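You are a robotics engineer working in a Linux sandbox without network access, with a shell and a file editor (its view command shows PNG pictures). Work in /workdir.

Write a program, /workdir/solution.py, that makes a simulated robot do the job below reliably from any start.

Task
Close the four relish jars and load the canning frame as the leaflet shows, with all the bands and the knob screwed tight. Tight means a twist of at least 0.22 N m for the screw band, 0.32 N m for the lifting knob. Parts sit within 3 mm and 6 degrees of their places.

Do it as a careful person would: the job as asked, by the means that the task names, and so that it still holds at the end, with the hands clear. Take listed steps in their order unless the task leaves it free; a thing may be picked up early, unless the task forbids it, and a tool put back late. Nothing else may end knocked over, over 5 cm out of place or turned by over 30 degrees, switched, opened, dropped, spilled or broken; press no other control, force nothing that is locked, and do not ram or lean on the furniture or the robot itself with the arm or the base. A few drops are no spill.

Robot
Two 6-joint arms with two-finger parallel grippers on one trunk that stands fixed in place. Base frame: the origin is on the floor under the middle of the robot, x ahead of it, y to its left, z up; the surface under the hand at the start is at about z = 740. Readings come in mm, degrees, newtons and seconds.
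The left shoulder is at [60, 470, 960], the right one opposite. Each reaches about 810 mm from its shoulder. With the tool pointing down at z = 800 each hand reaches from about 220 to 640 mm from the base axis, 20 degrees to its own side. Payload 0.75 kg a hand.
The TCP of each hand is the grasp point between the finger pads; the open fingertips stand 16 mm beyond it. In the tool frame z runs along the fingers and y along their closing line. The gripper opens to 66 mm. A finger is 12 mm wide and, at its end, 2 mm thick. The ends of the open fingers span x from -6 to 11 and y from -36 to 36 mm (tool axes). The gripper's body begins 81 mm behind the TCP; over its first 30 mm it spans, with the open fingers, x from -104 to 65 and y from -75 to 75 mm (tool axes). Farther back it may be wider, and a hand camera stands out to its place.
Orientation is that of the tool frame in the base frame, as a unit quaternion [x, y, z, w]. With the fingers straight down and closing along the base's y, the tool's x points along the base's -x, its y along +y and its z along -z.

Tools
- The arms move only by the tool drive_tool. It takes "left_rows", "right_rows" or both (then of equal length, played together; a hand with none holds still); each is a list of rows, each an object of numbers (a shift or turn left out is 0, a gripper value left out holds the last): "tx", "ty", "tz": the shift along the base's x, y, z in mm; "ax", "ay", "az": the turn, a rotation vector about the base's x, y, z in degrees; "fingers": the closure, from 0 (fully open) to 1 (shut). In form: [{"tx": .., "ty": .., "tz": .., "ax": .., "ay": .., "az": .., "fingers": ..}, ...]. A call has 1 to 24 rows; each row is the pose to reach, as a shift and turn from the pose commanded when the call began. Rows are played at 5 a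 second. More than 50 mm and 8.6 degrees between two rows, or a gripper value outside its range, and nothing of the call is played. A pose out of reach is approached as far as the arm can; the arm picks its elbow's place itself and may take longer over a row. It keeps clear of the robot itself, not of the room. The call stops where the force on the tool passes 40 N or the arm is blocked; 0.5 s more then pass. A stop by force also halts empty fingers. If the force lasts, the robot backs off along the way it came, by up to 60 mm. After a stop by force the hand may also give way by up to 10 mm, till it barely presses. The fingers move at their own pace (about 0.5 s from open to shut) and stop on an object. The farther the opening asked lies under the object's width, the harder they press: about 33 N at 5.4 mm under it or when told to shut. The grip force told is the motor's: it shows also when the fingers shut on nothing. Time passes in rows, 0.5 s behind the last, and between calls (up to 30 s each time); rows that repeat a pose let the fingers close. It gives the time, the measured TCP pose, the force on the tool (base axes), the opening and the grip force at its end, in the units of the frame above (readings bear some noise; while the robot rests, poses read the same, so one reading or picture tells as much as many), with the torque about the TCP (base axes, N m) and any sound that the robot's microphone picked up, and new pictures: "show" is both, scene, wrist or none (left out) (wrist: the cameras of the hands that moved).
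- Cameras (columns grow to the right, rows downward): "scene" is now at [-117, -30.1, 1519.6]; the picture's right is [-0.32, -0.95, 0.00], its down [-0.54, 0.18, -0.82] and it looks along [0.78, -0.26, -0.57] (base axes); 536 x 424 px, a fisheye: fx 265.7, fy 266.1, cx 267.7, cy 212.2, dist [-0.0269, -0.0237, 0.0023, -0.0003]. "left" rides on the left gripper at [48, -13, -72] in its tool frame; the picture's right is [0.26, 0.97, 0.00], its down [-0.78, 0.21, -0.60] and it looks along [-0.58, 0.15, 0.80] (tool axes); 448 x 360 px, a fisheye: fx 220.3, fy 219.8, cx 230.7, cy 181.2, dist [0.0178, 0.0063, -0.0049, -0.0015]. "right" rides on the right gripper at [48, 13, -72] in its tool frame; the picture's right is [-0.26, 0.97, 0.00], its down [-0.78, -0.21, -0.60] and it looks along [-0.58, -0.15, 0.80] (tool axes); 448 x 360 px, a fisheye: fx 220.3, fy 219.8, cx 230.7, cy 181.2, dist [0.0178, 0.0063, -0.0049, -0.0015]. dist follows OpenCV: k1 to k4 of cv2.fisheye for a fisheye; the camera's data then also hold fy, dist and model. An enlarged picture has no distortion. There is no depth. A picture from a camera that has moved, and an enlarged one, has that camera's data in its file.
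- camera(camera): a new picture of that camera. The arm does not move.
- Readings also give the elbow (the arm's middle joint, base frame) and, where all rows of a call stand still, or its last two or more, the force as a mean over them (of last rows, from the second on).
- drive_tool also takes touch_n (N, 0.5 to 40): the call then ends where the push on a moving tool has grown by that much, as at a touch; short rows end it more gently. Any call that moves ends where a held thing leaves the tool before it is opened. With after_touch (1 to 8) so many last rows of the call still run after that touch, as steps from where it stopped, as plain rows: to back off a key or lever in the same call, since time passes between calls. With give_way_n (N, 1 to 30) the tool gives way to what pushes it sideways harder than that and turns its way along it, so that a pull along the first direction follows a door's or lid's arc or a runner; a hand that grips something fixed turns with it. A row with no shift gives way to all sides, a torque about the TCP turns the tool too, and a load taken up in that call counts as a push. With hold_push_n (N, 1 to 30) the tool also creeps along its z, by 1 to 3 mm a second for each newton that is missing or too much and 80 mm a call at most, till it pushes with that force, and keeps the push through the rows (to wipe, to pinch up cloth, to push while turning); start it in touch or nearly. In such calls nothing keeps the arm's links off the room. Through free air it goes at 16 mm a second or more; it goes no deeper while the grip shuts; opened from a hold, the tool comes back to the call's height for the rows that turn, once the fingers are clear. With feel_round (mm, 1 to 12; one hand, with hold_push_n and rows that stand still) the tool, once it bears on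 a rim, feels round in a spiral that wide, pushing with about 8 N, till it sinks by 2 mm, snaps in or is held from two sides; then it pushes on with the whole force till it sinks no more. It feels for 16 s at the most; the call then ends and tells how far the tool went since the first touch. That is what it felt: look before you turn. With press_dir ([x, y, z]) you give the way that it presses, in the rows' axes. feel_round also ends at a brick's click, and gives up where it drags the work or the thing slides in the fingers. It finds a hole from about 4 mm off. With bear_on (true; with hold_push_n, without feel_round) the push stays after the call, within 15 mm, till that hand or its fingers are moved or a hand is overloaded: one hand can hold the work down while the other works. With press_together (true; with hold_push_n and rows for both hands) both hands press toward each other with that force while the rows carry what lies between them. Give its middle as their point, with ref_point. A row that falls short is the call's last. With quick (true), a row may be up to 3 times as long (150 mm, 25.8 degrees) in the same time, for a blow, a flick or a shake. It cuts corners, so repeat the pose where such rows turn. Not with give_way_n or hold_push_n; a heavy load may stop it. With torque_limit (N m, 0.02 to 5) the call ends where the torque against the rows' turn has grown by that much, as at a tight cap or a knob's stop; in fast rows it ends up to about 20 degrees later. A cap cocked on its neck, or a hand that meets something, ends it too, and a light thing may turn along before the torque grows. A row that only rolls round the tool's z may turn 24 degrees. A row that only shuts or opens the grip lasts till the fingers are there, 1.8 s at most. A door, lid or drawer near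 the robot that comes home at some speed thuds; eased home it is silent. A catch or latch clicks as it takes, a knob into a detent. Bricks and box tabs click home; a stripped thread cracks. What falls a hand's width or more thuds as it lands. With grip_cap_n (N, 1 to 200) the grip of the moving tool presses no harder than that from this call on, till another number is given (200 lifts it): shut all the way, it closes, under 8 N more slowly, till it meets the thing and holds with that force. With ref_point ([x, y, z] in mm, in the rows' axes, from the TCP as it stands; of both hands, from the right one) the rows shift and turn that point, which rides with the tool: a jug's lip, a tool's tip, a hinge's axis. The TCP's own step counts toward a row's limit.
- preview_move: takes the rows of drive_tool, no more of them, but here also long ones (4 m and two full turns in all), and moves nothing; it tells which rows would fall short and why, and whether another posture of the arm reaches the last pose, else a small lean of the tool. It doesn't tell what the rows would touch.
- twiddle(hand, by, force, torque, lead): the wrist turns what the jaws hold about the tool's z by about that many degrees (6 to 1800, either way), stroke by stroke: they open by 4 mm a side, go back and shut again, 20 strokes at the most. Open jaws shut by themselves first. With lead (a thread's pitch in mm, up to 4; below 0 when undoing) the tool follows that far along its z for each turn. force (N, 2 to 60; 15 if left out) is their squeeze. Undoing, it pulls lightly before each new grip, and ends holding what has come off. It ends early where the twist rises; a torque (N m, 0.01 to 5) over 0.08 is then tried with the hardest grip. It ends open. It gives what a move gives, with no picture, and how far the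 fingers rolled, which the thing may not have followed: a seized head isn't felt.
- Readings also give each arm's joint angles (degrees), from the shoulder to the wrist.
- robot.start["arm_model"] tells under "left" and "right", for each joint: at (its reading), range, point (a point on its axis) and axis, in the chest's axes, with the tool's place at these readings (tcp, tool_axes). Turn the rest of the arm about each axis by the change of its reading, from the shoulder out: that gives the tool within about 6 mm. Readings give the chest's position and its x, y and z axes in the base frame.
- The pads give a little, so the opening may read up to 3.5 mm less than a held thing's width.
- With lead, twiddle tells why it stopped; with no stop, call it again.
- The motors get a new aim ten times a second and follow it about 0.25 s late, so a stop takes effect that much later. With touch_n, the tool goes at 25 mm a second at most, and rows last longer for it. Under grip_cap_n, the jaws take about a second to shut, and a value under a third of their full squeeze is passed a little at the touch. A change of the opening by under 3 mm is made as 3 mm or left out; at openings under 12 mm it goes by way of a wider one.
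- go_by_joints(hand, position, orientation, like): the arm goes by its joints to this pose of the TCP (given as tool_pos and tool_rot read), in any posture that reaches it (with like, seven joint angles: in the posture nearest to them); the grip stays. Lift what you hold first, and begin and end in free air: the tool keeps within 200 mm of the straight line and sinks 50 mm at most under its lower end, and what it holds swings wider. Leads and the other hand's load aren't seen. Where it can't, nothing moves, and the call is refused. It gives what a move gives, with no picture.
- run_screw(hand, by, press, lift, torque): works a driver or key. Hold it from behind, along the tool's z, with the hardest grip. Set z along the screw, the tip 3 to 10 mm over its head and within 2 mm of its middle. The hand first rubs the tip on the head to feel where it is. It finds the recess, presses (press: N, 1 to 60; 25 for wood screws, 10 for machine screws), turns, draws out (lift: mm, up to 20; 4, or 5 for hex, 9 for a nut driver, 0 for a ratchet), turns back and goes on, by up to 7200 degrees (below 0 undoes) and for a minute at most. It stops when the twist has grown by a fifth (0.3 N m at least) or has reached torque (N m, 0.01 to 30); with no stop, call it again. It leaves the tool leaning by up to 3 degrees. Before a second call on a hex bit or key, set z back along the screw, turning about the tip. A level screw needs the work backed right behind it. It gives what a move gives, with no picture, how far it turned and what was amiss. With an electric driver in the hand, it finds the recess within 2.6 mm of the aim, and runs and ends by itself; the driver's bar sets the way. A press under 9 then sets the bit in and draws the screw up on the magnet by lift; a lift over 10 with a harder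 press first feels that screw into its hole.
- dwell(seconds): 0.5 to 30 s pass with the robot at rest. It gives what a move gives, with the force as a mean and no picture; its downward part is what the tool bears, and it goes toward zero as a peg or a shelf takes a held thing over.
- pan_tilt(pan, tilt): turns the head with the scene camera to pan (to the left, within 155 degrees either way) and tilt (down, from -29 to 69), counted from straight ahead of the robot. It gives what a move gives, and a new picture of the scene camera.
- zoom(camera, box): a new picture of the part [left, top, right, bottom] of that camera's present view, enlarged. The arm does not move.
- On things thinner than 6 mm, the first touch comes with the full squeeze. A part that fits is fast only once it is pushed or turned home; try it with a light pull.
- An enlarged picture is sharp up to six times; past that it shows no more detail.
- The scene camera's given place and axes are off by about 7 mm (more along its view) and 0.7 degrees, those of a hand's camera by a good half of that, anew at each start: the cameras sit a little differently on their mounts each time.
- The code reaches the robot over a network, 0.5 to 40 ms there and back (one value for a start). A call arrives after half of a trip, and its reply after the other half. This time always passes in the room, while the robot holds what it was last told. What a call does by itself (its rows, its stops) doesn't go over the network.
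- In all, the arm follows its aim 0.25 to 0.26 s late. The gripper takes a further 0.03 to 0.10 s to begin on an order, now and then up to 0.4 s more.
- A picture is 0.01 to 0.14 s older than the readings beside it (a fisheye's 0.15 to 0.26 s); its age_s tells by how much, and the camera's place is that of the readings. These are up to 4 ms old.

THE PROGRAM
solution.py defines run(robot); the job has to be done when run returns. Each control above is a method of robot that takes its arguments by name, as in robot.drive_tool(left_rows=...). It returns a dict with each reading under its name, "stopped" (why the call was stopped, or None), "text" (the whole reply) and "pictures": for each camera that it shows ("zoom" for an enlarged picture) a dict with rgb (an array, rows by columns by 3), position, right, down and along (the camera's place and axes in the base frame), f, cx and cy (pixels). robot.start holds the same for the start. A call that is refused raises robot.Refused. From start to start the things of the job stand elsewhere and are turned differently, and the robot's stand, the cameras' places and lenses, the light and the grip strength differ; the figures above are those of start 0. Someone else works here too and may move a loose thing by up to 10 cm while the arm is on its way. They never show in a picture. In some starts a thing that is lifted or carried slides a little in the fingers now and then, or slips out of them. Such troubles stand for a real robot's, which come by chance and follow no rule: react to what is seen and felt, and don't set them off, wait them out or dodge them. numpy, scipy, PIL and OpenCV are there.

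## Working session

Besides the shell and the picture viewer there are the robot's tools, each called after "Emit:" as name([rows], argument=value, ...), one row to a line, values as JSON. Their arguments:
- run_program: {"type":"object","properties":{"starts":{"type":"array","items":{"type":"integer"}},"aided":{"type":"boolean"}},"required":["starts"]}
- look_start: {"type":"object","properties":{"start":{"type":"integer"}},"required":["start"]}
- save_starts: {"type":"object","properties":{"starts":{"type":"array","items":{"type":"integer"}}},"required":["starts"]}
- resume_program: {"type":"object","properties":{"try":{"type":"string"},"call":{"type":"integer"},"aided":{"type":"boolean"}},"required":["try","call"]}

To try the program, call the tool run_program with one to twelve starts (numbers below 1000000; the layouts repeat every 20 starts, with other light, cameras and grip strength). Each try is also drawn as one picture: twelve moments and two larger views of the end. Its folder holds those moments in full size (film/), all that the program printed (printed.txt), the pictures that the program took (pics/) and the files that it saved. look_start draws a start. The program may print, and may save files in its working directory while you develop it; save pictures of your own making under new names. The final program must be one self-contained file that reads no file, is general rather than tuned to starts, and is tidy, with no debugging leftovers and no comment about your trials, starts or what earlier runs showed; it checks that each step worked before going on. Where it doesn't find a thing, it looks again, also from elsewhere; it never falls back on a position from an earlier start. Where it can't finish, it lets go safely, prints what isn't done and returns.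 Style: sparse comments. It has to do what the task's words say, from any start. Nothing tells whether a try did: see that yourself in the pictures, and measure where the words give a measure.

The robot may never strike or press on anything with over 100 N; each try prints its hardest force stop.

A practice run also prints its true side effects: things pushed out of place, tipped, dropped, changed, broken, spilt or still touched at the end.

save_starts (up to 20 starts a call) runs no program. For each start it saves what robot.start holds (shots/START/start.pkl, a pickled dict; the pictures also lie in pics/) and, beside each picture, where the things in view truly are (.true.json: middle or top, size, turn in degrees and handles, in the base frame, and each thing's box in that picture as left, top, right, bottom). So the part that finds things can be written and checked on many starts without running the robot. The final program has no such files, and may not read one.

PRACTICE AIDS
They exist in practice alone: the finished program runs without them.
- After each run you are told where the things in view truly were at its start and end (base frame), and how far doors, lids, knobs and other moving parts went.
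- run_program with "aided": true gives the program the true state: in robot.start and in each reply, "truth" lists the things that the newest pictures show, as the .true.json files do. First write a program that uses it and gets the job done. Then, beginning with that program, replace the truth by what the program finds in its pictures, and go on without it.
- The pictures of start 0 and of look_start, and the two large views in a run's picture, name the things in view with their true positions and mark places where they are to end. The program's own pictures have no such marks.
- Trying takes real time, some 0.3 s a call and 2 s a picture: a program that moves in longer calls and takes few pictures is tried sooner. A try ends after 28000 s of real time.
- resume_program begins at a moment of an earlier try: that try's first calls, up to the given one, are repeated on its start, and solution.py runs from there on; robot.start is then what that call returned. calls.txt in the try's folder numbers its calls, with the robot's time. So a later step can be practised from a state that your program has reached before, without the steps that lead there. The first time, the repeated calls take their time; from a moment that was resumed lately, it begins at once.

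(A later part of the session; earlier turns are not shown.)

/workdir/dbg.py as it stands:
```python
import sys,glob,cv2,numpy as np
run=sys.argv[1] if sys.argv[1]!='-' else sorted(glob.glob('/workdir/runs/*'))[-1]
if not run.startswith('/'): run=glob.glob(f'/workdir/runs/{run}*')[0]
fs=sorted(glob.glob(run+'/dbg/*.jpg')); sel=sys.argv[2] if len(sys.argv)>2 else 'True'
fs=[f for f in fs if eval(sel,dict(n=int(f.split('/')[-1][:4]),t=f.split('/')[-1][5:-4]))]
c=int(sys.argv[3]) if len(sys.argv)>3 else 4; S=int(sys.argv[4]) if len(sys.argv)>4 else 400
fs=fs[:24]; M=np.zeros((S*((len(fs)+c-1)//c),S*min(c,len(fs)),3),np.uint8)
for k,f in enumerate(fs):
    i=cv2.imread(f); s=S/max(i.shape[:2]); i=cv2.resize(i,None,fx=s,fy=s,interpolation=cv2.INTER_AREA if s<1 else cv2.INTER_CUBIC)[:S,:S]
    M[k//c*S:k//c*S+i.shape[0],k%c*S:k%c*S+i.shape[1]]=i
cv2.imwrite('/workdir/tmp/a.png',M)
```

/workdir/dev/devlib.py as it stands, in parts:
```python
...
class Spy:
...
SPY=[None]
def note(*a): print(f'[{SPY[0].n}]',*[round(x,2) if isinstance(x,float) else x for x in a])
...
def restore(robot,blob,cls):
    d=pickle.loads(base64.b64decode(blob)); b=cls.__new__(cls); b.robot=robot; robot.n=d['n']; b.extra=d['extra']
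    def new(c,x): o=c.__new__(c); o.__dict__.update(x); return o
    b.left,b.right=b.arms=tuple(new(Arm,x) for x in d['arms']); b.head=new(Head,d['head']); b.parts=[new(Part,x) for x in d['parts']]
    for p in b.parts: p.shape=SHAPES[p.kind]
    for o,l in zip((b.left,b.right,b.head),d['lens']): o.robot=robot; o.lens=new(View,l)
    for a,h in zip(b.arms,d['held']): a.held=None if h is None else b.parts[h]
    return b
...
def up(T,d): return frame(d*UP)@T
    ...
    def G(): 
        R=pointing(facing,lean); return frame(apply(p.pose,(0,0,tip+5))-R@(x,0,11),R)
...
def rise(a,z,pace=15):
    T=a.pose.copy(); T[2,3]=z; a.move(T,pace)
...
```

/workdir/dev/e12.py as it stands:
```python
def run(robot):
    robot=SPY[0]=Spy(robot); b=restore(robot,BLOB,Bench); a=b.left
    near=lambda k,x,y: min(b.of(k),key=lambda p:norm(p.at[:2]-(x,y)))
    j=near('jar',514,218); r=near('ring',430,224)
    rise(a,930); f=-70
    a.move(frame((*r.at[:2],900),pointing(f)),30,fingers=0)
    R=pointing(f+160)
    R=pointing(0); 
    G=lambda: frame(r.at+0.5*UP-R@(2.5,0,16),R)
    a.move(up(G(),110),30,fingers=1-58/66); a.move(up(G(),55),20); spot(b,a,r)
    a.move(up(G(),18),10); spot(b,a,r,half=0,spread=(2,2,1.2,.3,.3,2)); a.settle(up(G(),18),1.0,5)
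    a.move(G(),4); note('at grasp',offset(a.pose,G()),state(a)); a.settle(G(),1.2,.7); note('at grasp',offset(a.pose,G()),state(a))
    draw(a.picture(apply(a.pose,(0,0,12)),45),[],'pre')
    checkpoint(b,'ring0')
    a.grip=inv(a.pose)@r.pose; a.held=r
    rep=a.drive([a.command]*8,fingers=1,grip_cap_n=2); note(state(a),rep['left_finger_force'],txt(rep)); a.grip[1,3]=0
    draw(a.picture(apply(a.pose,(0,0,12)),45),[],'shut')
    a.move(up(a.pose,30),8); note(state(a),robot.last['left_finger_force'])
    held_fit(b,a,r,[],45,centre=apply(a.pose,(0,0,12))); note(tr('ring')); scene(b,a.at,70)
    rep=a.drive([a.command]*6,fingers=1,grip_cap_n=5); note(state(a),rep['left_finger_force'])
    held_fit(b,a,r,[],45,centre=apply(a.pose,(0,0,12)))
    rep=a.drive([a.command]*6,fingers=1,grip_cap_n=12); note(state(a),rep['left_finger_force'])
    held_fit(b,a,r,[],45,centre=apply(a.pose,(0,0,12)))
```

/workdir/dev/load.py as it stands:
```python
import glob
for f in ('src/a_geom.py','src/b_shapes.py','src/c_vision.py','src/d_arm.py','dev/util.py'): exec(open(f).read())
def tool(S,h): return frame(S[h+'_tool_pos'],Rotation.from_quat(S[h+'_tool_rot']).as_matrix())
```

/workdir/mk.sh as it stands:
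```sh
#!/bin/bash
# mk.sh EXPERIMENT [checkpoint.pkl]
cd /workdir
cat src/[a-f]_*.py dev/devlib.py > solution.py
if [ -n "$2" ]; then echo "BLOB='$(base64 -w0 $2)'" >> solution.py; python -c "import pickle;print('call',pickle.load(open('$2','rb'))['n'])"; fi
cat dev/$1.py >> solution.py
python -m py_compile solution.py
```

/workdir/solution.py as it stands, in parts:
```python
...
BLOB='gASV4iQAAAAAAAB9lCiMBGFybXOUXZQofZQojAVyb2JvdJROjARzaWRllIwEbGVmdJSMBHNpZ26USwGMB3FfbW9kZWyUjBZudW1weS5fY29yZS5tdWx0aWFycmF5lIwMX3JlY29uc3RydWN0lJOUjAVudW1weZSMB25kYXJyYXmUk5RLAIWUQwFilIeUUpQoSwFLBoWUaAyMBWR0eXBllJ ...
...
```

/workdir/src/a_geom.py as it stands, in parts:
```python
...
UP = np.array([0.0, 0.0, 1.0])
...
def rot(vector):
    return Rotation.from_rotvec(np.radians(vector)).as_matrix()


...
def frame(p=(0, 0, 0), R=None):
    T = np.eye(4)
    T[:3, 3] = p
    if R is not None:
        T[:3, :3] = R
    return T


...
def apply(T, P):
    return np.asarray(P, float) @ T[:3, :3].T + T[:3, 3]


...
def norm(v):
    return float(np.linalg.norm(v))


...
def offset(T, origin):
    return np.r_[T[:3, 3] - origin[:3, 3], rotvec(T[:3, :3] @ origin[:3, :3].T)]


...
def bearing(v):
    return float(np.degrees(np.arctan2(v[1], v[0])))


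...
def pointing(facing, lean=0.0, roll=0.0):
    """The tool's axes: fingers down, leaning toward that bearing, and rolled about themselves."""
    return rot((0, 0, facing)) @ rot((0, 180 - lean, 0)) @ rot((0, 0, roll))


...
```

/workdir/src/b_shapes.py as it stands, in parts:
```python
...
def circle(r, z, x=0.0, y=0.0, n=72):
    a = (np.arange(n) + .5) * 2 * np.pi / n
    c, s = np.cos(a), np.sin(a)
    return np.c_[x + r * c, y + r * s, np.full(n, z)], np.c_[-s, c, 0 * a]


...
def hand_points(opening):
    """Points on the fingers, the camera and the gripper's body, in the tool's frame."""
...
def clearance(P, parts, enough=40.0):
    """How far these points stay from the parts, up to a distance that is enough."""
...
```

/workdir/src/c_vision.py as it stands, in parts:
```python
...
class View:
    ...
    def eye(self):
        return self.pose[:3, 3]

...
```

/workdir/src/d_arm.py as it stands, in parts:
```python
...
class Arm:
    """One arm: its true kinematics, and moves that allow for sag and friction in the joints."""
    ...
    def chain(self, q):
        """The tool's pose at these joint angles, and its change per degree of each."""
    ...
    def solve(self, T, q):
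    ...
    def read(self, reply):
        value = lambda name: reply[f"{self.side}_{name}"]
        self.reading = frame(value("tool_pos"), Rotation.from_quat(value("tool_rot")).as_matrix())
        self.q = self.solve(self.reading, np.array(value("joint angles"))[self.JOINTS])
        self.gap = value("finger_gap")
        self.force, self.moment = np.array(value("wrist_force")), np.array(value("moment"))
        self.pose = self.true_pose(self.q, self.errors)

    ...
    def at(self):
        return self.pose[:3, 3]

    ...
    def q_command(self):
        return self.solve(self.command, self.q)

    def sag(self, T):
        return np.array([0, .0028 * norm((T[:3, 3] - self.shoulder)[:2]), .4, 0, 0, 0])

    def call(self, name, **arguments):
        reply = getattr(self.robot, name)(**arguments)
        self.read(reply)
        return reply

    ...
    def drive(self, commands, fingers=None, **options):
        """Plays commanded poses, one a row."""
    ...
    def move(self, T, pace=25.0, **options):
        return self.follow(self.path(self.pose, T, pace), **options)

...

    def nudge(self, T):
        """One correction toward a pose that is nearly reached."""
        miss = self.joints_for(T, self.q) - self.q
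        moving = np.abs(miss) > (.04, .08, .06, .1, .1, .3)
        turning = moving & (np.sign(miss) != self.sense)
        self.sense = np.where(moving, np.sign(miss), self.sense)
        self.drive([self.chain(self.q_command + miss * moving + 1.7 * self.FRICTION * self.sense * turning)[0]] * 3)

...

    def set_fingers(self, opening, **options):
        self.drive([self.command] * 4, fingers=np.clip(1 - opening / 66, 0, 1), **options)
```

View /workdir/runs/022_start2/film.png

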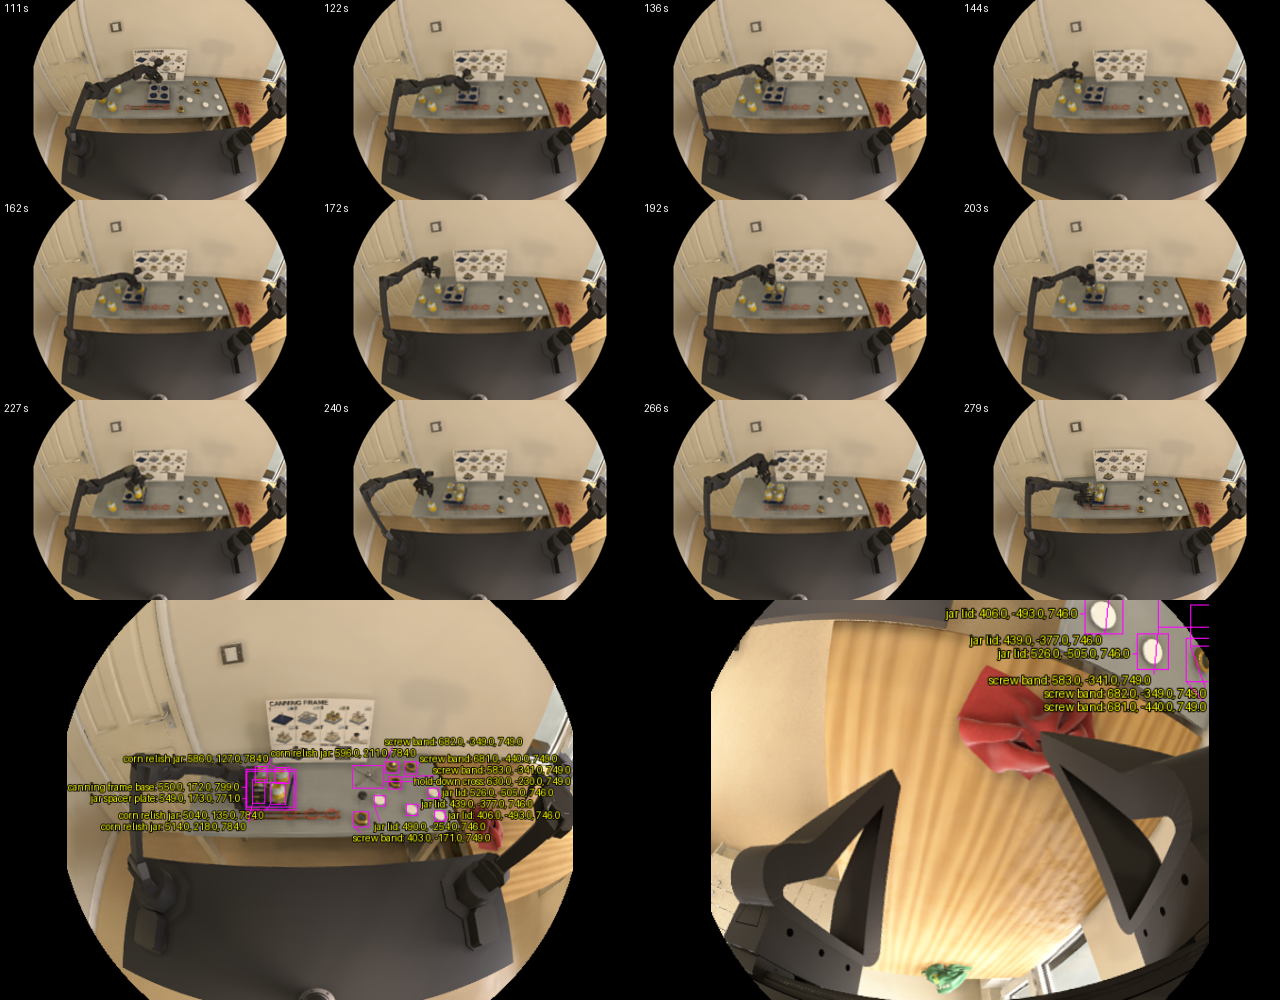

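```bash
cd /workdir; python - <<'E'
import cv2,numpy as np
i=cv2.imread('runs/022_start2/film/11_279s.png'); print(i.shape)
a=cv2.imread('tmp/a.png')
h,w=i.shape[:2]
c=i[int(h*.36):int(h*.62),int(w*.18):int(w*.52)]
c=cv2.resize(c,(1200,int(1200*c.shape[0]/c.shape[1])),interpolation=cv2.INTER_CUBIC)
cv2.imwrite('tmp/a.png',np.vstack([a,c]))
E
```

```text
(400, 640, 3)
```

View /workdir/tmp/a.png

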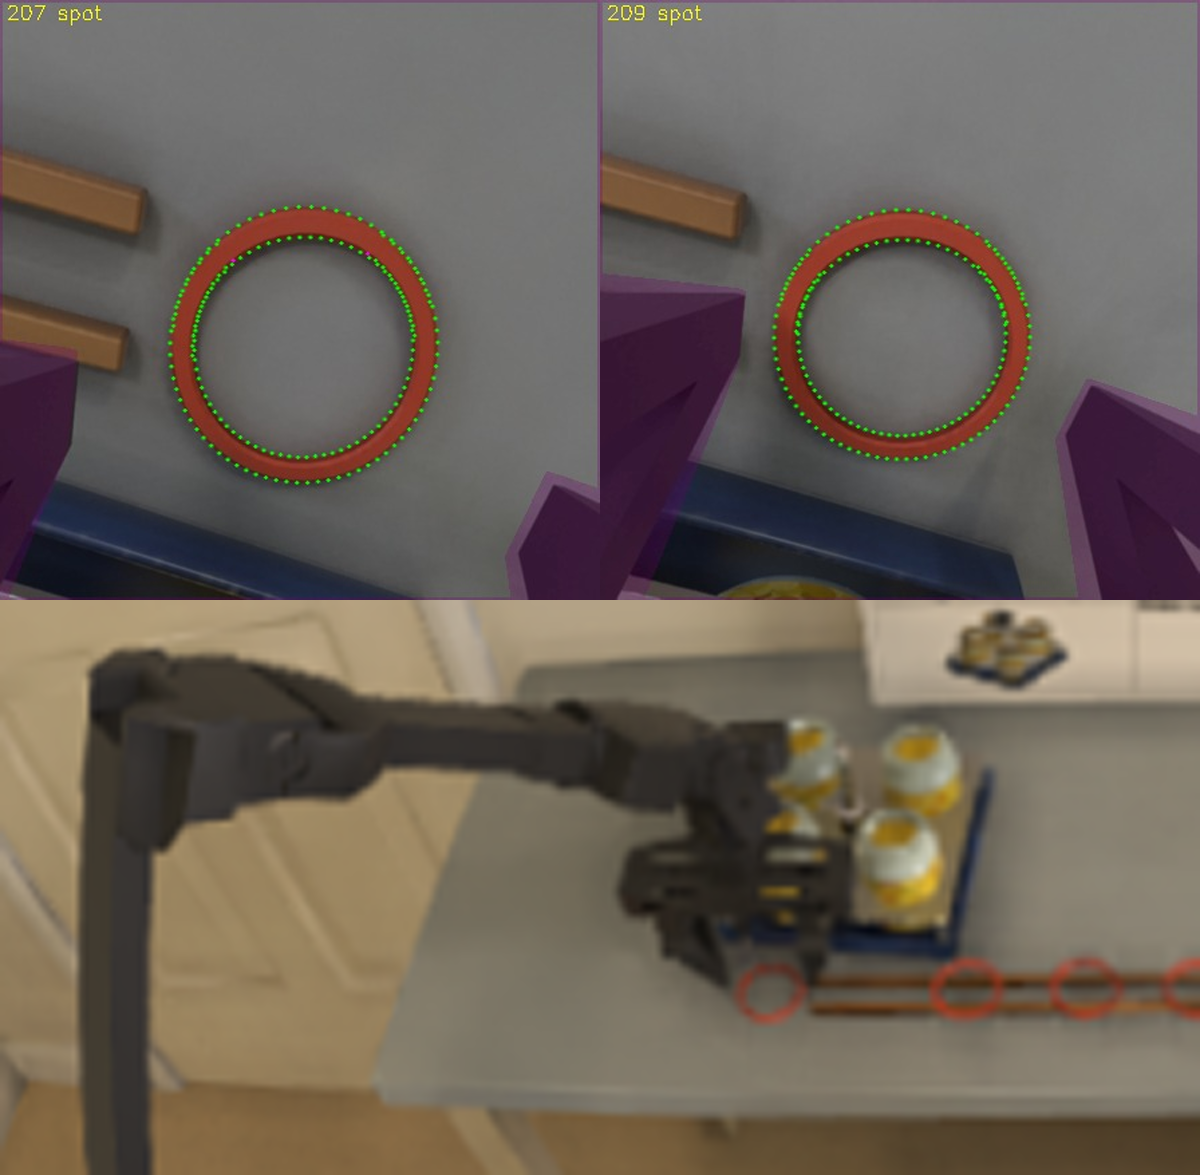

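```bash
cd /workdir; sed -i 's/R=pointing(0); /R=pointing(-68)/; s/fingers=1-58\/66/fingers=1-56\/66/' dev/e12.py; ./mk.sh e12 runs/021_start2/ck_jars.pkl
```

```text
call 202
```

Emit:
resume_program(try="021_start2", call=202, aided=true)

```text
start 2: the program ran to its end; ended at 296 s after 27 calls; force stops 0; side effects: none; picture: runs/023_start2/film.png
truly, at the start (base frame, mm): canning frame base middle [556.0, -20.0, 799.0], turned -95.0 degrees; jar spacer plate middle [578.0, 177.0, 765.0], turned -83.0 degrees; corn relish jar middle [726.0, 340.0, 778.0], turned 140.0 degrees; sealing ring middle [430.0, 224.0, 742.0], turned -100.0 degrees; jar lid middle [406.0, -493.0, 746.0], turned -99.0 degrees; corn relish jar middle [494.0, 443.0, 778.0], turned 149.0 degrees; sealing ring middle [425.0, 87.0, 750.0], turned -90.0 degrees; jar lid middle [526.0, -505.0, 746.0], turned 17.0 degrees; corn relish jar middle [603.0, 322.0, 778.0], turned -8.0 degrees; sealing ring middle [425.0, 9.0, 750.0], turned -90.0 degrees; jar lid middle [439.0, -377.0, 746.0], turned 67.0 degrees; corn relish jar middle [417.0, 334.0, 778.0], turned -170.0 degrees; sealing ring middle [423.0, -65.0, 750.0], turned -84.0 degrees; jar lid middle [490.0, -254.0, 746.0], turned 4.0 degrees; hold-down cross middle [630.0, -230.0, 749.0], turned -90.0 degrees; screw band middle [403.0, -171.0, 749.0], turned -19.0 degrees
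truly, at the end (base frame, mm): canning frame base middle [553.0, 169.0, 799.0], turned -98.0 degrees; jar spacer plate middle [554.0, 169.0, 771.0], turned -98.0 degrees; corn relish jar middle [588.0, 123.0, 784.0], turned 95.0 degrees; sealing ring middle [430.0, 224.0, 742.0], turned -100.0 degrees; jar lid middle [406.0, -493.0, 746.0], turned -99.0 degrees; corn relish jar middle [506.0, 134.0, 784.0], turned -170.0 degrees; sealing ring middle [425.0, 87.0, 750.0], turned -90.0 degrees; jar lid middle [526.0, -505.0, 746.0], turned 17.0 degrees; corn relish jar middle [601.0, 205.0, 784.0], turned -19.0 degrees; jar lid middle [439.0, -377.0, 746.0], turned 67.0 degrees; corn relish jar middle [520.0, 216.0, 784.0], turned 155.0 degrees; sealing ring middle [423.0, -65.0, 750.0], turned -84.0 degrees; jar lid middle [490.0, -254.0, 746.0], turned 4.0 degrees; hold-down cross middle [630.0, -230.0, 749.0], turned -90.0 degrees; screw band middle [403.0, -171.0, 749.0], turned -19.0 degrees; screw band middle [583.0, -341.0, 749.0], turned -93.0 degrees
[207] spot ring moved [ 2.17  0.03 -0.89 -0.04 -0.07 -0.02] sup 1.0 sd [0.04 0.04 0.19 0.26 0.27 3.  ]
[209] spot ring moved [ 0.4  -0.31  0.34 -0.07 -0.04  0.  ] sup 1.0 sd [0.05 0.05 0.15 0.25 0.25 2.  ]
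[213] at grasp [ 0.42 -0.93  7.67 -0.35 -0.17  1.03] at [432.94 221.93 763.51] F [-8.1  4.9 17.1] M [ 0.03 -0.77  0.24] gap 54.6 sag [-1.11 -0.7   6.64]
[219] at grasp [ 1.47 -0.28  1.84 -0.36 -0.44  0.22] at [433.99 222.59 757.67] F [-4.6  3.8 30.2] M [-0.13  0.93 -0.08] gap 56.0 sag [ 5.81 -2.82 14.85]
[220] checkpoint ring0
[221] at [432.45 221.66 757.66] F [-6.3  4.5 28.8] M [-0.06  0.92 -0.09] gap 52.6 sag [ 4.31 -3.72 14.85] 1.6 
[223] at [433.81 220.34 788.52] F [-0.9 -0.9 -1.9] M [-0.09 -0.08  0.02] gap 36.1 sag [ -7.48   5.57 -21.3 ] 0.1
[224] held ring moved [-0.32  0.15 -0.32 -0.01  0.78  0.01] sup [0.04] sd [0.34 0.2  1.21 2.89 2.26 3.  ]
[224] [([430.0, 224.0, 742.0], -100.0, 0), ([425.0, 87.0, 750.0], -90.0, 0), ([423.0, -65.0, 750.0], -84.0, 0)]
[226] at [434.3  219.34 789.73] F [ 0.3 -0.3 -2.3] M [-0.01 -0.07  0.  ] gap 8.1 sag [ -6.98   4.57 -20.1 ] 0.2
[227] held ring moved [ 0.    0.66 -0.36 -0.2  -0.01  0.  ] sup [0.05] sd [0.37 0.34 1.89 2.95 2.93 3.  ]
[228] at [434.31 219.63 790.44] F [ 0.2  0.2 -1.3] M [-0.02 -0.07 -0.03] gap 0.0 sag [ -6.98   4.87 -19.4 ] 0.1
[229] held ring moved [-0.34  0.3  -0.19  0.09 -0.42 -0.  ] sup [0.06] sd [0.25 0.35 1.91 2.88 2.57 3.  ]
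```

```bash
cd /workdir
python - <<'E'
s=open('dev/e12.py').read()
s=s.replace("r=near('ring',430,224)","r=near('ring',425,87)").replace("R=pointing(-68)","R=pointing(0)")
s=s.replace("    a.move(G(),4); note","    note('clear',clearance(apply(G(),hand_points(56)),[p for p in b.parts if p is not r]))\n    a.move(G(),4); note")
s=s.replace("a.drive([a.command]*8,fingers=1,grip_cap_n=2)","a.drive([a.command]*16,fingers=1,grip_cap_n=2)")
open('dev/e12.py','w').write(s)
E
./mk.sh e12 runs/021_start2/ck_jars.pkl
```

```text
call 202
```

Emit:
resume_program(try="021_start2", call=202, aided=true)

```text
start 2: the program ran to its end; ended at 298 s after 27 calls; force stops 0; side effects: none; picture: runs/024_start2/film.png
truly, at the start (base frame, mm): canning frame base middle [556.0, -20.0, 799.0], turned -95.0 degrees; jar spacer plate middle [578.0, 177.0, 765.0], turned -83.0 degrees; corn relish jar middle [726.0, 340.0, 778.0], turned 140.0 degrees; sealing ring middle [430.0, 224.0, 742.0], turned -100.0 degrees; jar lid middle [406.0, -493.0, 746.0], turned -99.0 degrees; corn relish jar middle [494.0, 443.0, 778.0], turned 149.0 degrees; sealing ring middle [425.0, 87.0, 750.0], turned -90.0 degrees; jar lid middle [526.0, -505.0, 746.0], turned 17.0 degrees; corn relish jar middle [603.0, 322.0, 778.0], turned -8.0 degrees; sealing ring middle [425.0, 9.0, 750.0], turned -90.0 degrees; jar lid middle [439.0, -377.0, 746.0], turned 67.0 degrees; corn relish jar middle [417.0, 334.0, 778.0], turned -170.0 degrees; sealing ring middle [423.0, -65.0, 750.0], turned -84.0 degrees; jar lid middle [490.0, -254.0, 746.0], turned 4.0 degrees; hold-down cross middle [630.0, -230.0, 749.0], turned -90.0 degrees; screw band middle [403.0, -171.0, 749.0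], turned -19.0 degrees
truly, at the end (base frame, mm): canning frame base middle [550.0, 172.0, 799.0], turned -96.0 degrees; jar spacer plate middle [549.0, 173.0, 771.0], turned -96.0 degrees; corn relish jar middle [586.0, 127.0, 784.0], turned 96.0 degrees; sealing ring middle [430.0, 224.0, 742.0], turned -100.0 degrees; jar lid middle [406.0, -493.0, 746.0], turned -99.0 degrees; corn relish jar middle [504.0, 135.0, 784.0], turned -168.0 degrees; sealing ring middle [426.0, 82.0, 750.0], turned -90.0 degrees; jar lid middle [526.0, -505.0, 746.0], turned 17.0 degrees; corn relish jar middle [596.0, 211.0, 784.0], turned -17.0 degrees; sealing ring middle [425.0, 9.0, 750.0], turned -90.0 degrees; jar lid middle [439.0, -377.0, 746.0], turned 67.0 degrees; corn relish jar middle [514.0, 218.0, 784.0], turned 156.0 degrees; sealing ring middle [423.0, -65.0, 750.0], turned -84.0 degrees; jar lid middle [490.0, -254.0, 746.0], turned 4.0 degrees; hold-down cross middle [630.0, -230.0, 749.0], turned -90.0 degrees; screw band middle [403.0, -171.0, 749.0], turned -19.0 degrees
[207] spot ring moved [ 1.48  2.38 -1.8  -0.04 -0.03 -0.06] sup 0.99 sd [0.05 0.04 0.19 0.26 0.26 2.98]
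[209] spot ring moved [ 0.64 -0.6   1.35 -0.04 -0.1  -0.09] sup 0.98 sd [0.05 0.04 0.15 0.25 0.25 1.99]
[212] clear 15.88
[213] at grasp [ 0.78  1.35 -0.51  0.18 -0.11  0.08] at [429.12  91.2  763.44] F [ 0.4 -0.6  1.3] M [ 0.08  0.09 -0.01] gap 55.7 sag [-1.95  1.68 -3.82]
[219] at grasp [ 0.78 -2.23  1.31 -0.16 -0.34 -0.15] at [429.11  87.61 765.26] F [-0.2  1.2 -1.2] M [ 0.08  0.05 -0.03] gap 55.7 sag [ -8.53   8.42 -27.26]
[220] checkpoint ring0
[221] at [431.65  84.15 769.72] F [ 1.8 -2.8 -1.4] M [ 0.03  0.07 -0.02] gap 0.0 sag [ -6.03   4.92 -22.86] 13.7 
[223] at [431.48  84.21 797.02] F [ 0.   0.5 -2.2] M [-0.08 -0.07  0.01] gap 0.0 sag [ -7.9    6.96 -31.47] 13.5
[224] held ring moved [ 0.91 -0.02  0.   -0.13 -0.42 -0.  ] sup [0.14] sd [0.24 0.24 1.4  2.59 2.19 3.  ]
[224] [([430.0, 224.0, 742.0], -100.0, 0), ([426.0, 82.0, 750.0], -90.0, 0), ([425.0, 9.0, 750.0], -90.0, 0), ([423.0, -65.0, 750.0], -84.0, 0)]
[226] at [431.78  83.82 798.12] F [ 0.3  0.1 -0.9] M [-0.03 -0.03  0.01] gap 0.0 sag [ -7.6    6.56 -30.37] 13.2
[227] held ring moved [-0.2   0.03 -0.38 -0.25 -0.33 -0.  ] sup [0.15] sd [0.26 0.24 1.5  2.57 2.21 3.  ]
[228] at [431.97  83.63 799.22] F [ 0.4  0.1 -2.1] M [-0.07 -0.06  0.01] gap 0.0 sag [ -7.4    6.36 -29.27] 13.9
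[229] held ring moved [-0.15  0.2  -0.74 -0.09 -0.65  0.  ] sup [0.16] sd [0.25 0.23 1.46 2.57 2.17 3.  ]
```

```bash
cd /workdir; python dbg.py - "t!='spot'" 3 450
```

```text
(no output)
```

View /workdir/tmp/a.png

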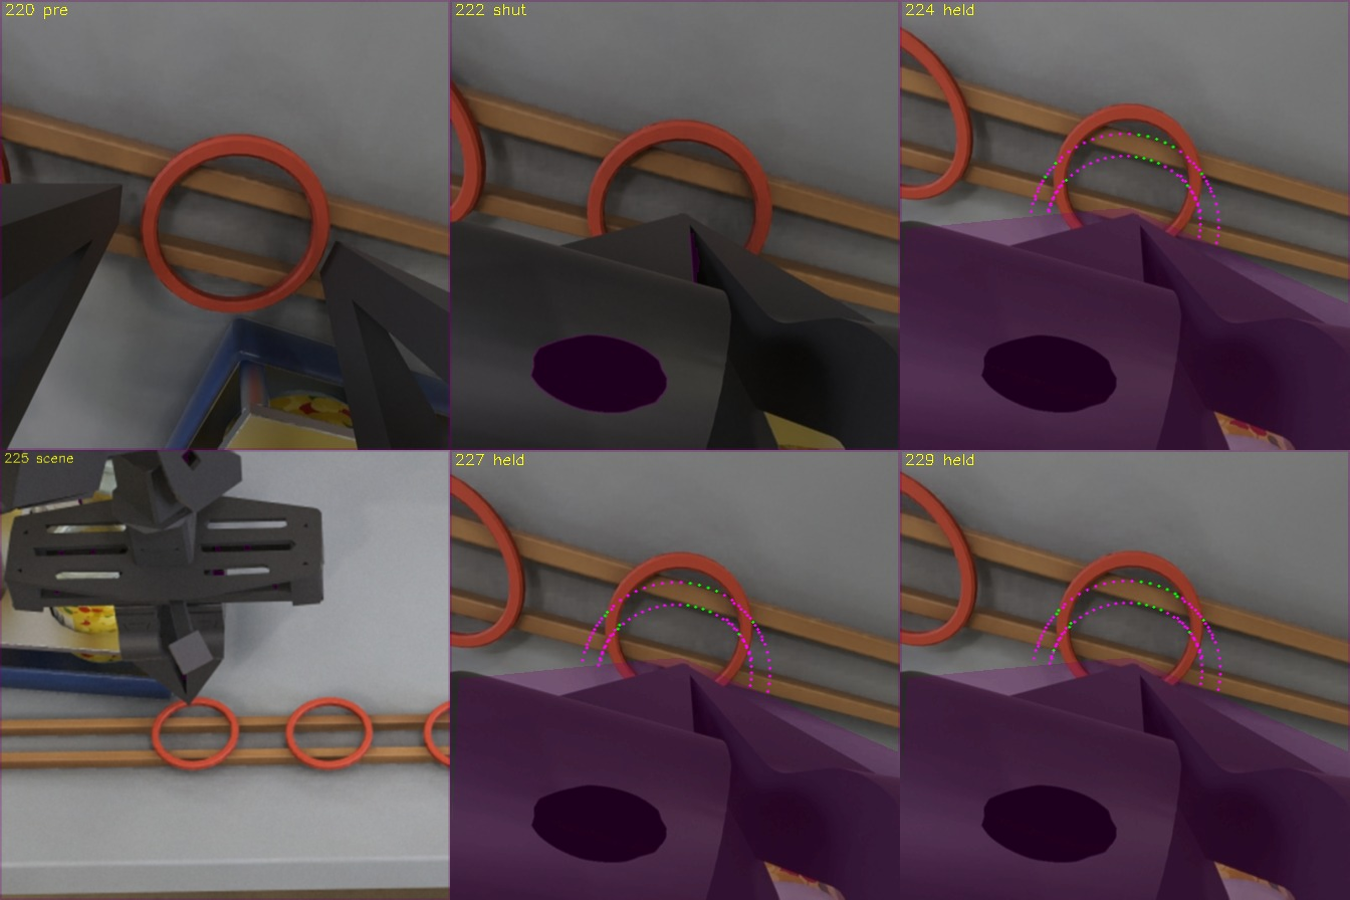

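```bash
cd /workdir; cat > dev/e13.py <<'E'
def run(robot):
    robot=SPY[0]=Spy(robot); b=restore(robot,BLOB,Bench); a=b.left; log=[]
    def rec(tag): log.append((tag,robot.last['clock'],a.q.copy(),a.q_command.copy(),a.force.copy(),time.time()))
    def wait(tag,n,dt=1):
        for k in range(n): a.call('dwell',seconds=dt); rec(tag)
    rise(a,930); T=frame((440,140,880),pointing(-30)); a.move(up(T,50),30); a.move(T,10); rec('down'); wait('down',12)
    a.drive([a.chain(a.q-a.sag(a.pose))[0]]); rec('neutral'); wait('neutral',12)
    q0=a.q_command.copy(); W=np.array([.3,1,.5,.5,.5,.5])
    for s in (.2,.4,.6,.8,1,1.2,1.4,.8,0,-.4,-.8,-1,-1.2,-1.4,0):
        a.drive([a.chain(q0+s*W)[0]]); rec(s); wait(s,2,.5); wait(s,3,2)
    wait('end',4,10)
    pickle.dump(log,open('log.pkl','wb'))
E
./mk.sh e13 runs/021_start2/ck_jars.pkl
```

```text
call 202
```

Emit:
resume_program(try="021_start2", call=202)

```text
start 2: the program ran to its end; ended at 503 s after 122 calls; force stops 0; side effects: none; picture: runs/025_start2/film.png
truly, at the start (base frame, mm): canning frame base middle [556.0, -20.0, 799.0], turned -95.0 degrees; jar spacer plate middle [578.0, 177.0, 765.0], turned -83.0 degrees; corn relish jar middle [726.0, 340.0, 778.0], turned 140.0 degrees; sealing ring middle [430.0, 224.0, 742.0], turned -100.0 degrees; jar lid middle [406.0, -493.0, 746.0], turned -99.0 degrees; corn relish jar middle [494.0, 443.0, 778.0], turned 149.0 degrees; sealing ring middle [425.0, 87.0, 750.0], turned -90.0 degrees; jar lid middle [526.0, -505.0, 746.0], turned 17.0 degrees; corn relish jar middle [603.0, 322.0, 778.0], turned -8.0 degrees; sealing ring middle [425.0, 9.0, 750.0], turned -90.0 degrees; jar lid middle [439.0, -377.0, 746.0], turned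 67.0 degrees; corn relish jar middle [417.0, 334.0, 778.0], turned -170.0 degrees; sealing ring middle [423.0, -65.0, 750.0], turned -84.0 degrees; jar lid middle [490.0, -254.0, 746.0], turned 4.0 degrees; hold-down cross middle [630.0, -230.0, 749.0], turned -90.0 degrees; screw band middle [403.0, -171.0, 749.0], turned -19.0 degrees
truly, at the end (base frame, mm): canning frame base middle [550.0, 172.0, 799.0], turned -96.0 degrees; jar spacer plate middle [549.0, 173.0, 771.0], turned -96.0 degrees; corn relish jar middle [586.0, 127.0, 784.0], turned 96.0 degrees; sealing ring middle [430.0, 224.0, 742.0], turned -100.0 degrees; jar lid middle [406.0, -493.0, 746.0], turned -99.0 degrees; corn relish jar middle [504.0, 135.0, 784.0], turned -168.0 degrees; sealing ring middle [425.0, 87.0, 750.0], turned -90.0 degrees; jar lid middle [526.0, -505.0, 746.0], turned 17.0 degrees; corn relish jar middle [596.0, 211.0, 784.0], turned -17.0 degrees; sealing ring middle [425.0, 9.0, 750.0], turned -90.0 degrees; jar lid middle [439.0, -377.0, 746.0], turned 67.0 degrees; corn relish jar middle [514.0, 218.0, 784.0], turned 156.0 degrees; sealing ring middle [423.0, -65.0, 750.0], turned -84.0 degrees; jar lid middle [490.0, -254.0, 746.0], turned 4.0 degrees; hold-down cross middle [630.0, -230.0, 749.0], turned -90.0 degrees; screw band middle [403.0, -171.0, 749.0], turned -19.0 degrees
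```

```bash
cd /workdir; cat > dev/plot.py <<'E'
import cv2,numpy as np
def plot(panels,name='tmp/a.png',w=1300,h=220):
    out=[]
    for title,series in panels:
        im=np.full((h,w,3),255,np.uint8); X=np.concatenate([s[0] for s in series]); Y=np.concatenate([s[1] for s in series])
        x0,x1,y0,y1=X.min(),X.max()+1e-9,Y.min(),Y.max()+1e-9
        for (x,y),c in zip(series,[(200,0,0),(0,0,220),(0,150,0),(150,0,150),(0,150,150),(0,0,0)]*3):
            P=np.c_[50+(np.array(x)-x0)/(x1-x0)*(w-60),h-10-(np.array(y)-y0)/(y1-y0)*(h-20)].astype(np.int32)
            cv2.polylines(im,[P],False,c,1,cv2.LINE_AA)
            for p in P: cv2.circle(im,tuple(int(v) for v in p),2,c,-1)
        cv2.putText(im,f'{y1:.2f}',(0,14),0,.4,0); cv2.putText(im,f'{y0:.2f}',(0,h-6),0,.4,0); cv2.putText(im,f'{title} x {x0:.0f}..{x1:.0f}',(60,14),0,.45,0); im[-1]=128
        out.append(im)
    cv2.imwrite(name,np.vstack(out))
E
python - <<'E'
import pickle,glob,numpy as np
exec(open('dev/plot.py').read())
L=pickle.load(open(sorted(glob.glob('runs/*'))[-1]+'/log.pkl','rb'))
t=np.array([l[1] for l in L]); q=np.array([l[2] for l in L]); c=np.array([l[3] for l in L]); print(t[-1]-t[0],L[-1][5]-L[0][5])
print(np.mean(q-c,0))
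plot([(f'j{k}',[(t,q[:,k]-q[0,k]),(t,c[:,k]-q[0,k]+np.mean(q-c,0)[k])]) for k in range(6)],h=190)
E
```

```text
232.8 145.46530318260193
[ 0.0111405   1.20577426  0.20816535 -0.07409986  0.09823753  0.00198773]
```

View /workdir/tmp/a.png

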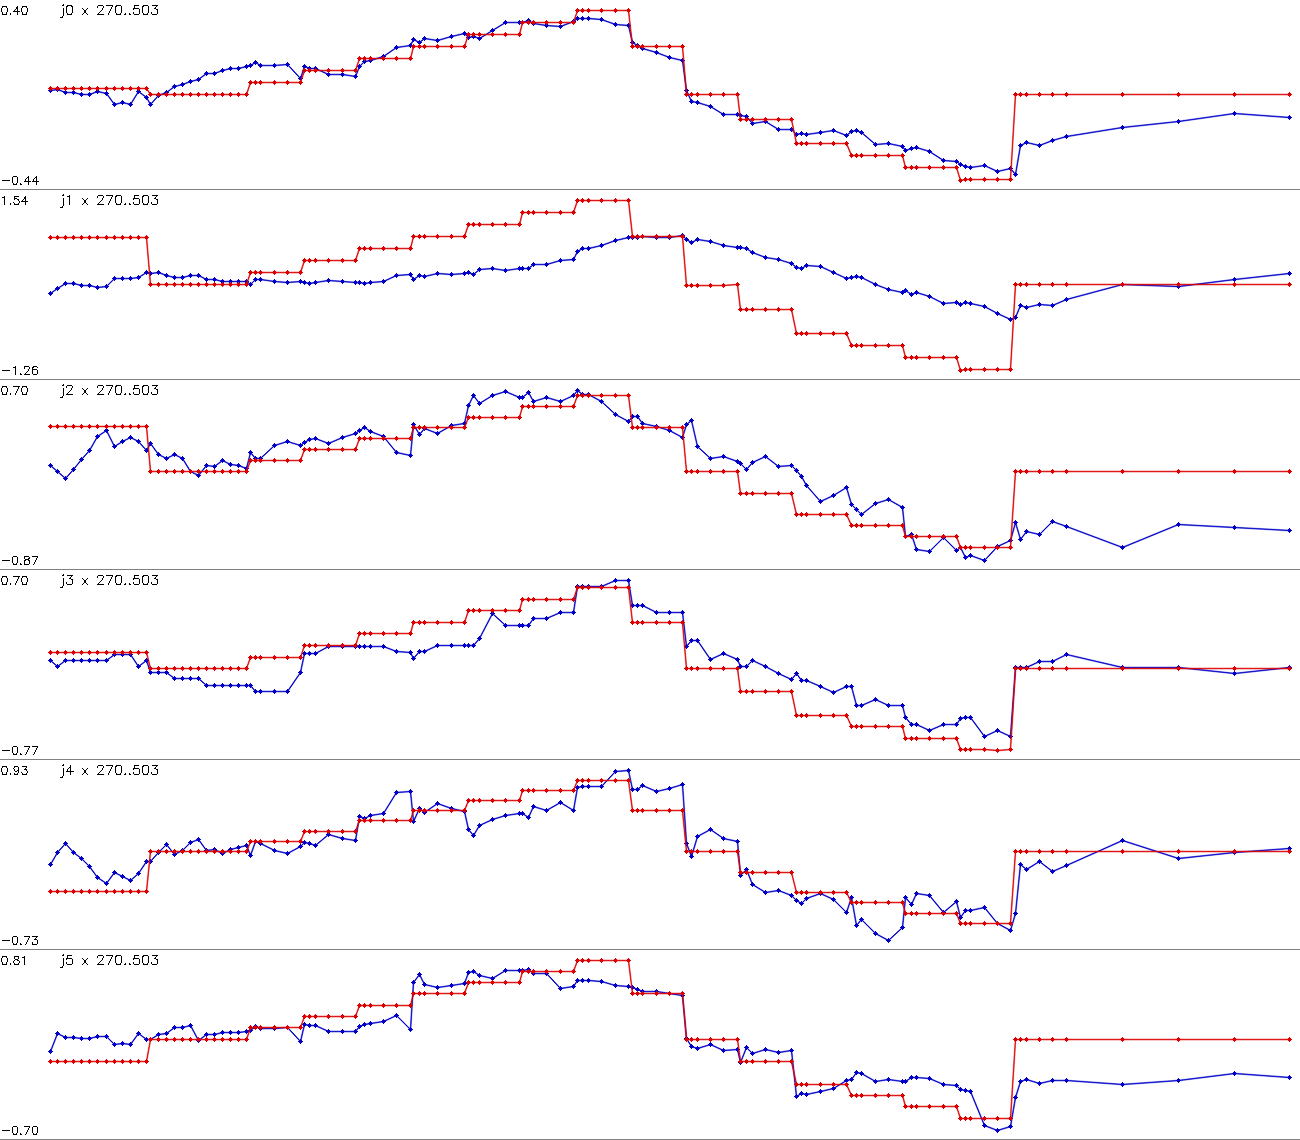

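```bash
cd /workdir; python - <<'E'
import pickle,glob,numpy as np
exec(open('dev/load.py').read()); exec(open('dev/plot.py').read())
d=pickle.load(open('runs/021_start2/ck_jars.pkl','rb')); a=Arm.__new__(Arm); a.__dict__.update(d['arms'][0])
L=pickle.load(open('runs/025_start2/log.pkl','rb'))
t=np.array([l[1] for l in L]); T0=a.chain(L[0][2])[0]; R=rot((0,0,bearing(T0[:3,3]-a.shoulder)))
f=lambda q:(offset(a.chain(q)[0],T0).reshape(2,3)@R).ravel()
q=np.array([f(l[2]) for l in L]); c=np.array([f(l[3]) for l in L])
plot([(n,[(t,q[:,k]),(t,c[:,k]+np.mean(q-c,0)[k])]) for k,n in enumerate('rad tan z rrad rtan rz'.split())],h=190)
print(q[:26].round(2))
E
```

```text
[[ 0.    0.    0.    0.    0.    0.  ]
 [-0.27  0.16 -0.5   0.05  0.15  0.14]
 [-0.35  0.09 -0.9  -0.    0.25  0.14]
 [-0.49  0.1  -1.3  -0.    0.25  0.14]
 [-0.7   0.19 -1.5  -0.    0.25  0.14]
 [-0.84  0.2  -1.9  -0.    0.25  0.14]
 [-1.13  0.08 -2.3  -0.    0.25  0.14]
 [-1.2   0.15 -2.6  -0.    0.25  0.14]
 [-1.03  0.42 -3.1  -0.05  0.36  0.14]
 [-1.11  0.36 -3.3  -0.05  0.36  0.14]
 [-1.17  0.43 -3.5  -0.05  0.36  0.14]
 [-1.26  0.23 -3.5   0.05  0.41  0.14]
 [-1.33  0.3  -3.7   0.    0.51  0.15]
 [-1.63  0.96 -3.9   0.1   0.56  0.15]
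 [-1.45  0.59 -3.5   0.1   0.56  0.15]
 [-1.46  0.45 -3.    0.1   0.56  0.15]
 [-1.25  0.37 -2.8   0.15  0.46  0.15]
 [-1.18  0.29 -2.6   0.15  0.46  0.15]
 [-0.91  0.13 -2.4   0.15  0.46  0.15]
 [-0.85  0.06 -2.2   0.15  0.46  0.01]
 [-0.78 -0.02 -2.    0.21  0.36  0.  ]
 [-0.78 -0.02 -1.9   0.21  0.36  0.  ]
 [-0.93 -0.15 -2.    0.21  0.36  0.  ]
 [-0.87 -0.22 -1.8   0.21  0.36  0.  ]
 [-0.87 -0.22 -1.7   0.21  0.36  0.  ]
 [-0.8  -0.3  -1.6   0.21  0.36  0.  ]]
```

View /workdir/tmp/a.png

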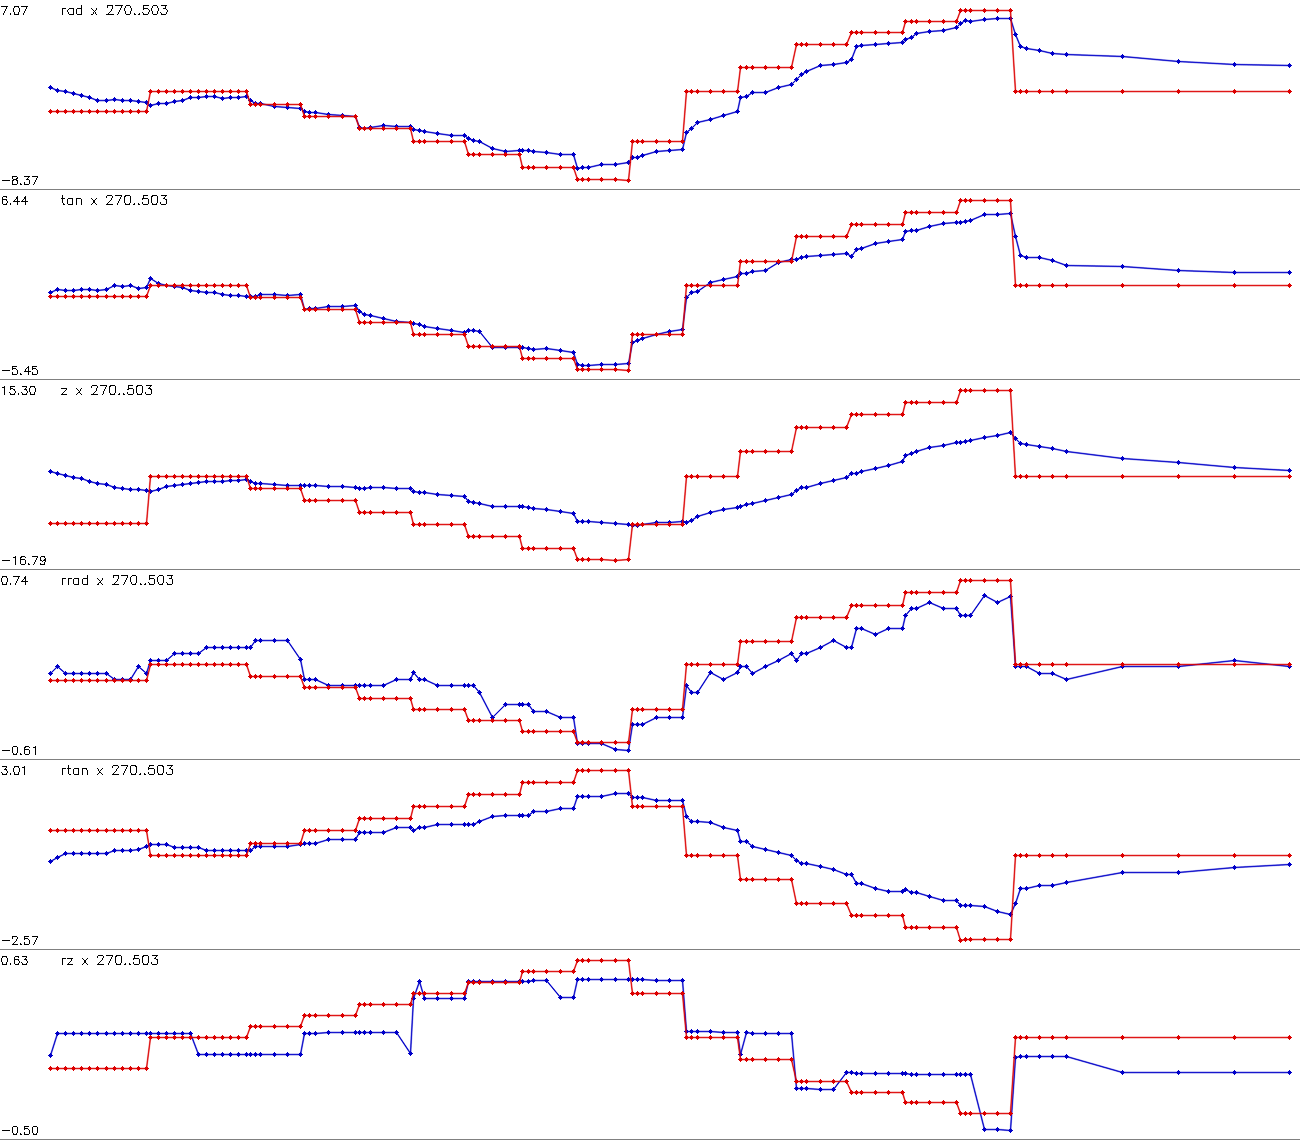

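```bash
cd /workdir
python - <<'E'
s=open('src/d_arm.py').read()
i=s.index('    def nudge(self, T):'); j=s.index('    def set_fingers')
s=s[:i]+'''    def nudge(self, step, rows=1, **options):
        """Turns the joints by this much; those that are not to turn are eased so that they do not creep."""
        sense = np.sign(step) * (np.abs(step) > .02)
        q = self.q_command + .8 * self.FRICTION * (sense - self.sense)
        self.sense = sense
        return self.drive([self.chain(q + step * k / rows)[0] for k in range(1, rows + 1)], **options)

    def steps_for(self, down, aside):
        """The joint turns for a small move: the whole arm for its height, waist and wrist for its place."""
        slope = self.chain(self.q)[1]
        step = np.linalg.solve(slope.T @ slope + 1e-3 * np.eye(6), slope.T @ [0, 0, -down, 0, 0, 0])
        step[[0, 4]] += np.linalg.solve(slope[:2, [0, 4]], aside[:2])
        return step

    def settle(self, point, within=.4, height=2.0, tries=8):
        """Corrects the place of a tool that is nearly there."""
        for _ in range(tries):
            miss = point - self.at
            if norm(miss[:2]) < within and abs(miss[2]) < height:
                break
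            self.nudge(self.steps_for(-.7 * miss[2] * (abs(miss[2]) > height), .8 * miss))
        return norm((point - self.at)[:2])

    def lower(self, point, pace=3.0, press=4.0):
        """Goes down to a point in short corrected steps; tells whether it got there or bears on something."""
        behind = 0.0
        while self.at[2] > point[2] + .4:
            before, miss = self.at[2], point - self.at
            down = min(max(pace, -miss[2] / 2.5), -miss[2])
            self.nudge(self.steps_for(down, .7 * miss), rows=1 + int(down / 5))
            note('  lower', self.at - point, self.force, round(behind, 1))
            sunk = before - self.at[2]
            behind = max(0.0, behind + down - 1.5 * sunk)
            if behind > press:
                return False
        return True

    def set_fingers(self, opening, rows=3, **options):
        self.nudge(np.zeros(6), rows, fingers=np.clip(1 - opening / 66, 0, 1), **options)
'''
open('src/d_arm.py','w').write(s)
E
cat > dev/e14.py <<'E'
def run(robot):
    robot=SPY[0]=Spy(robot); b=restore(robot,BLOB,Bench); a=b.left
    rise(a,930)
    for p,f,l in (((400,330,820),-20,0),((425,60,830),0,0),((640,400,830),-7,15),((480,-20,830),-50,25)):
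        T=frame(p,pointing(f,l)); a.move(up(T,90),30); a.move(up(T,18),15); n=robot.n; note('moved',a.at-T[:3,3])
        a.settle(T[:3,3]+18*UP,height=5); note('settled',a.at-T[:3,3]); note(a.lower(T[:3,3])); a.set_fingers(60); note('end',offset(a.pose,T)); a.call('dwell',seconds=3); note('dwell',a.at-T[:3,3]); rise(a,930)
E
./mk.sh e14 runs/021_start2/ck_jars.pkl
```

```text
call 202
```

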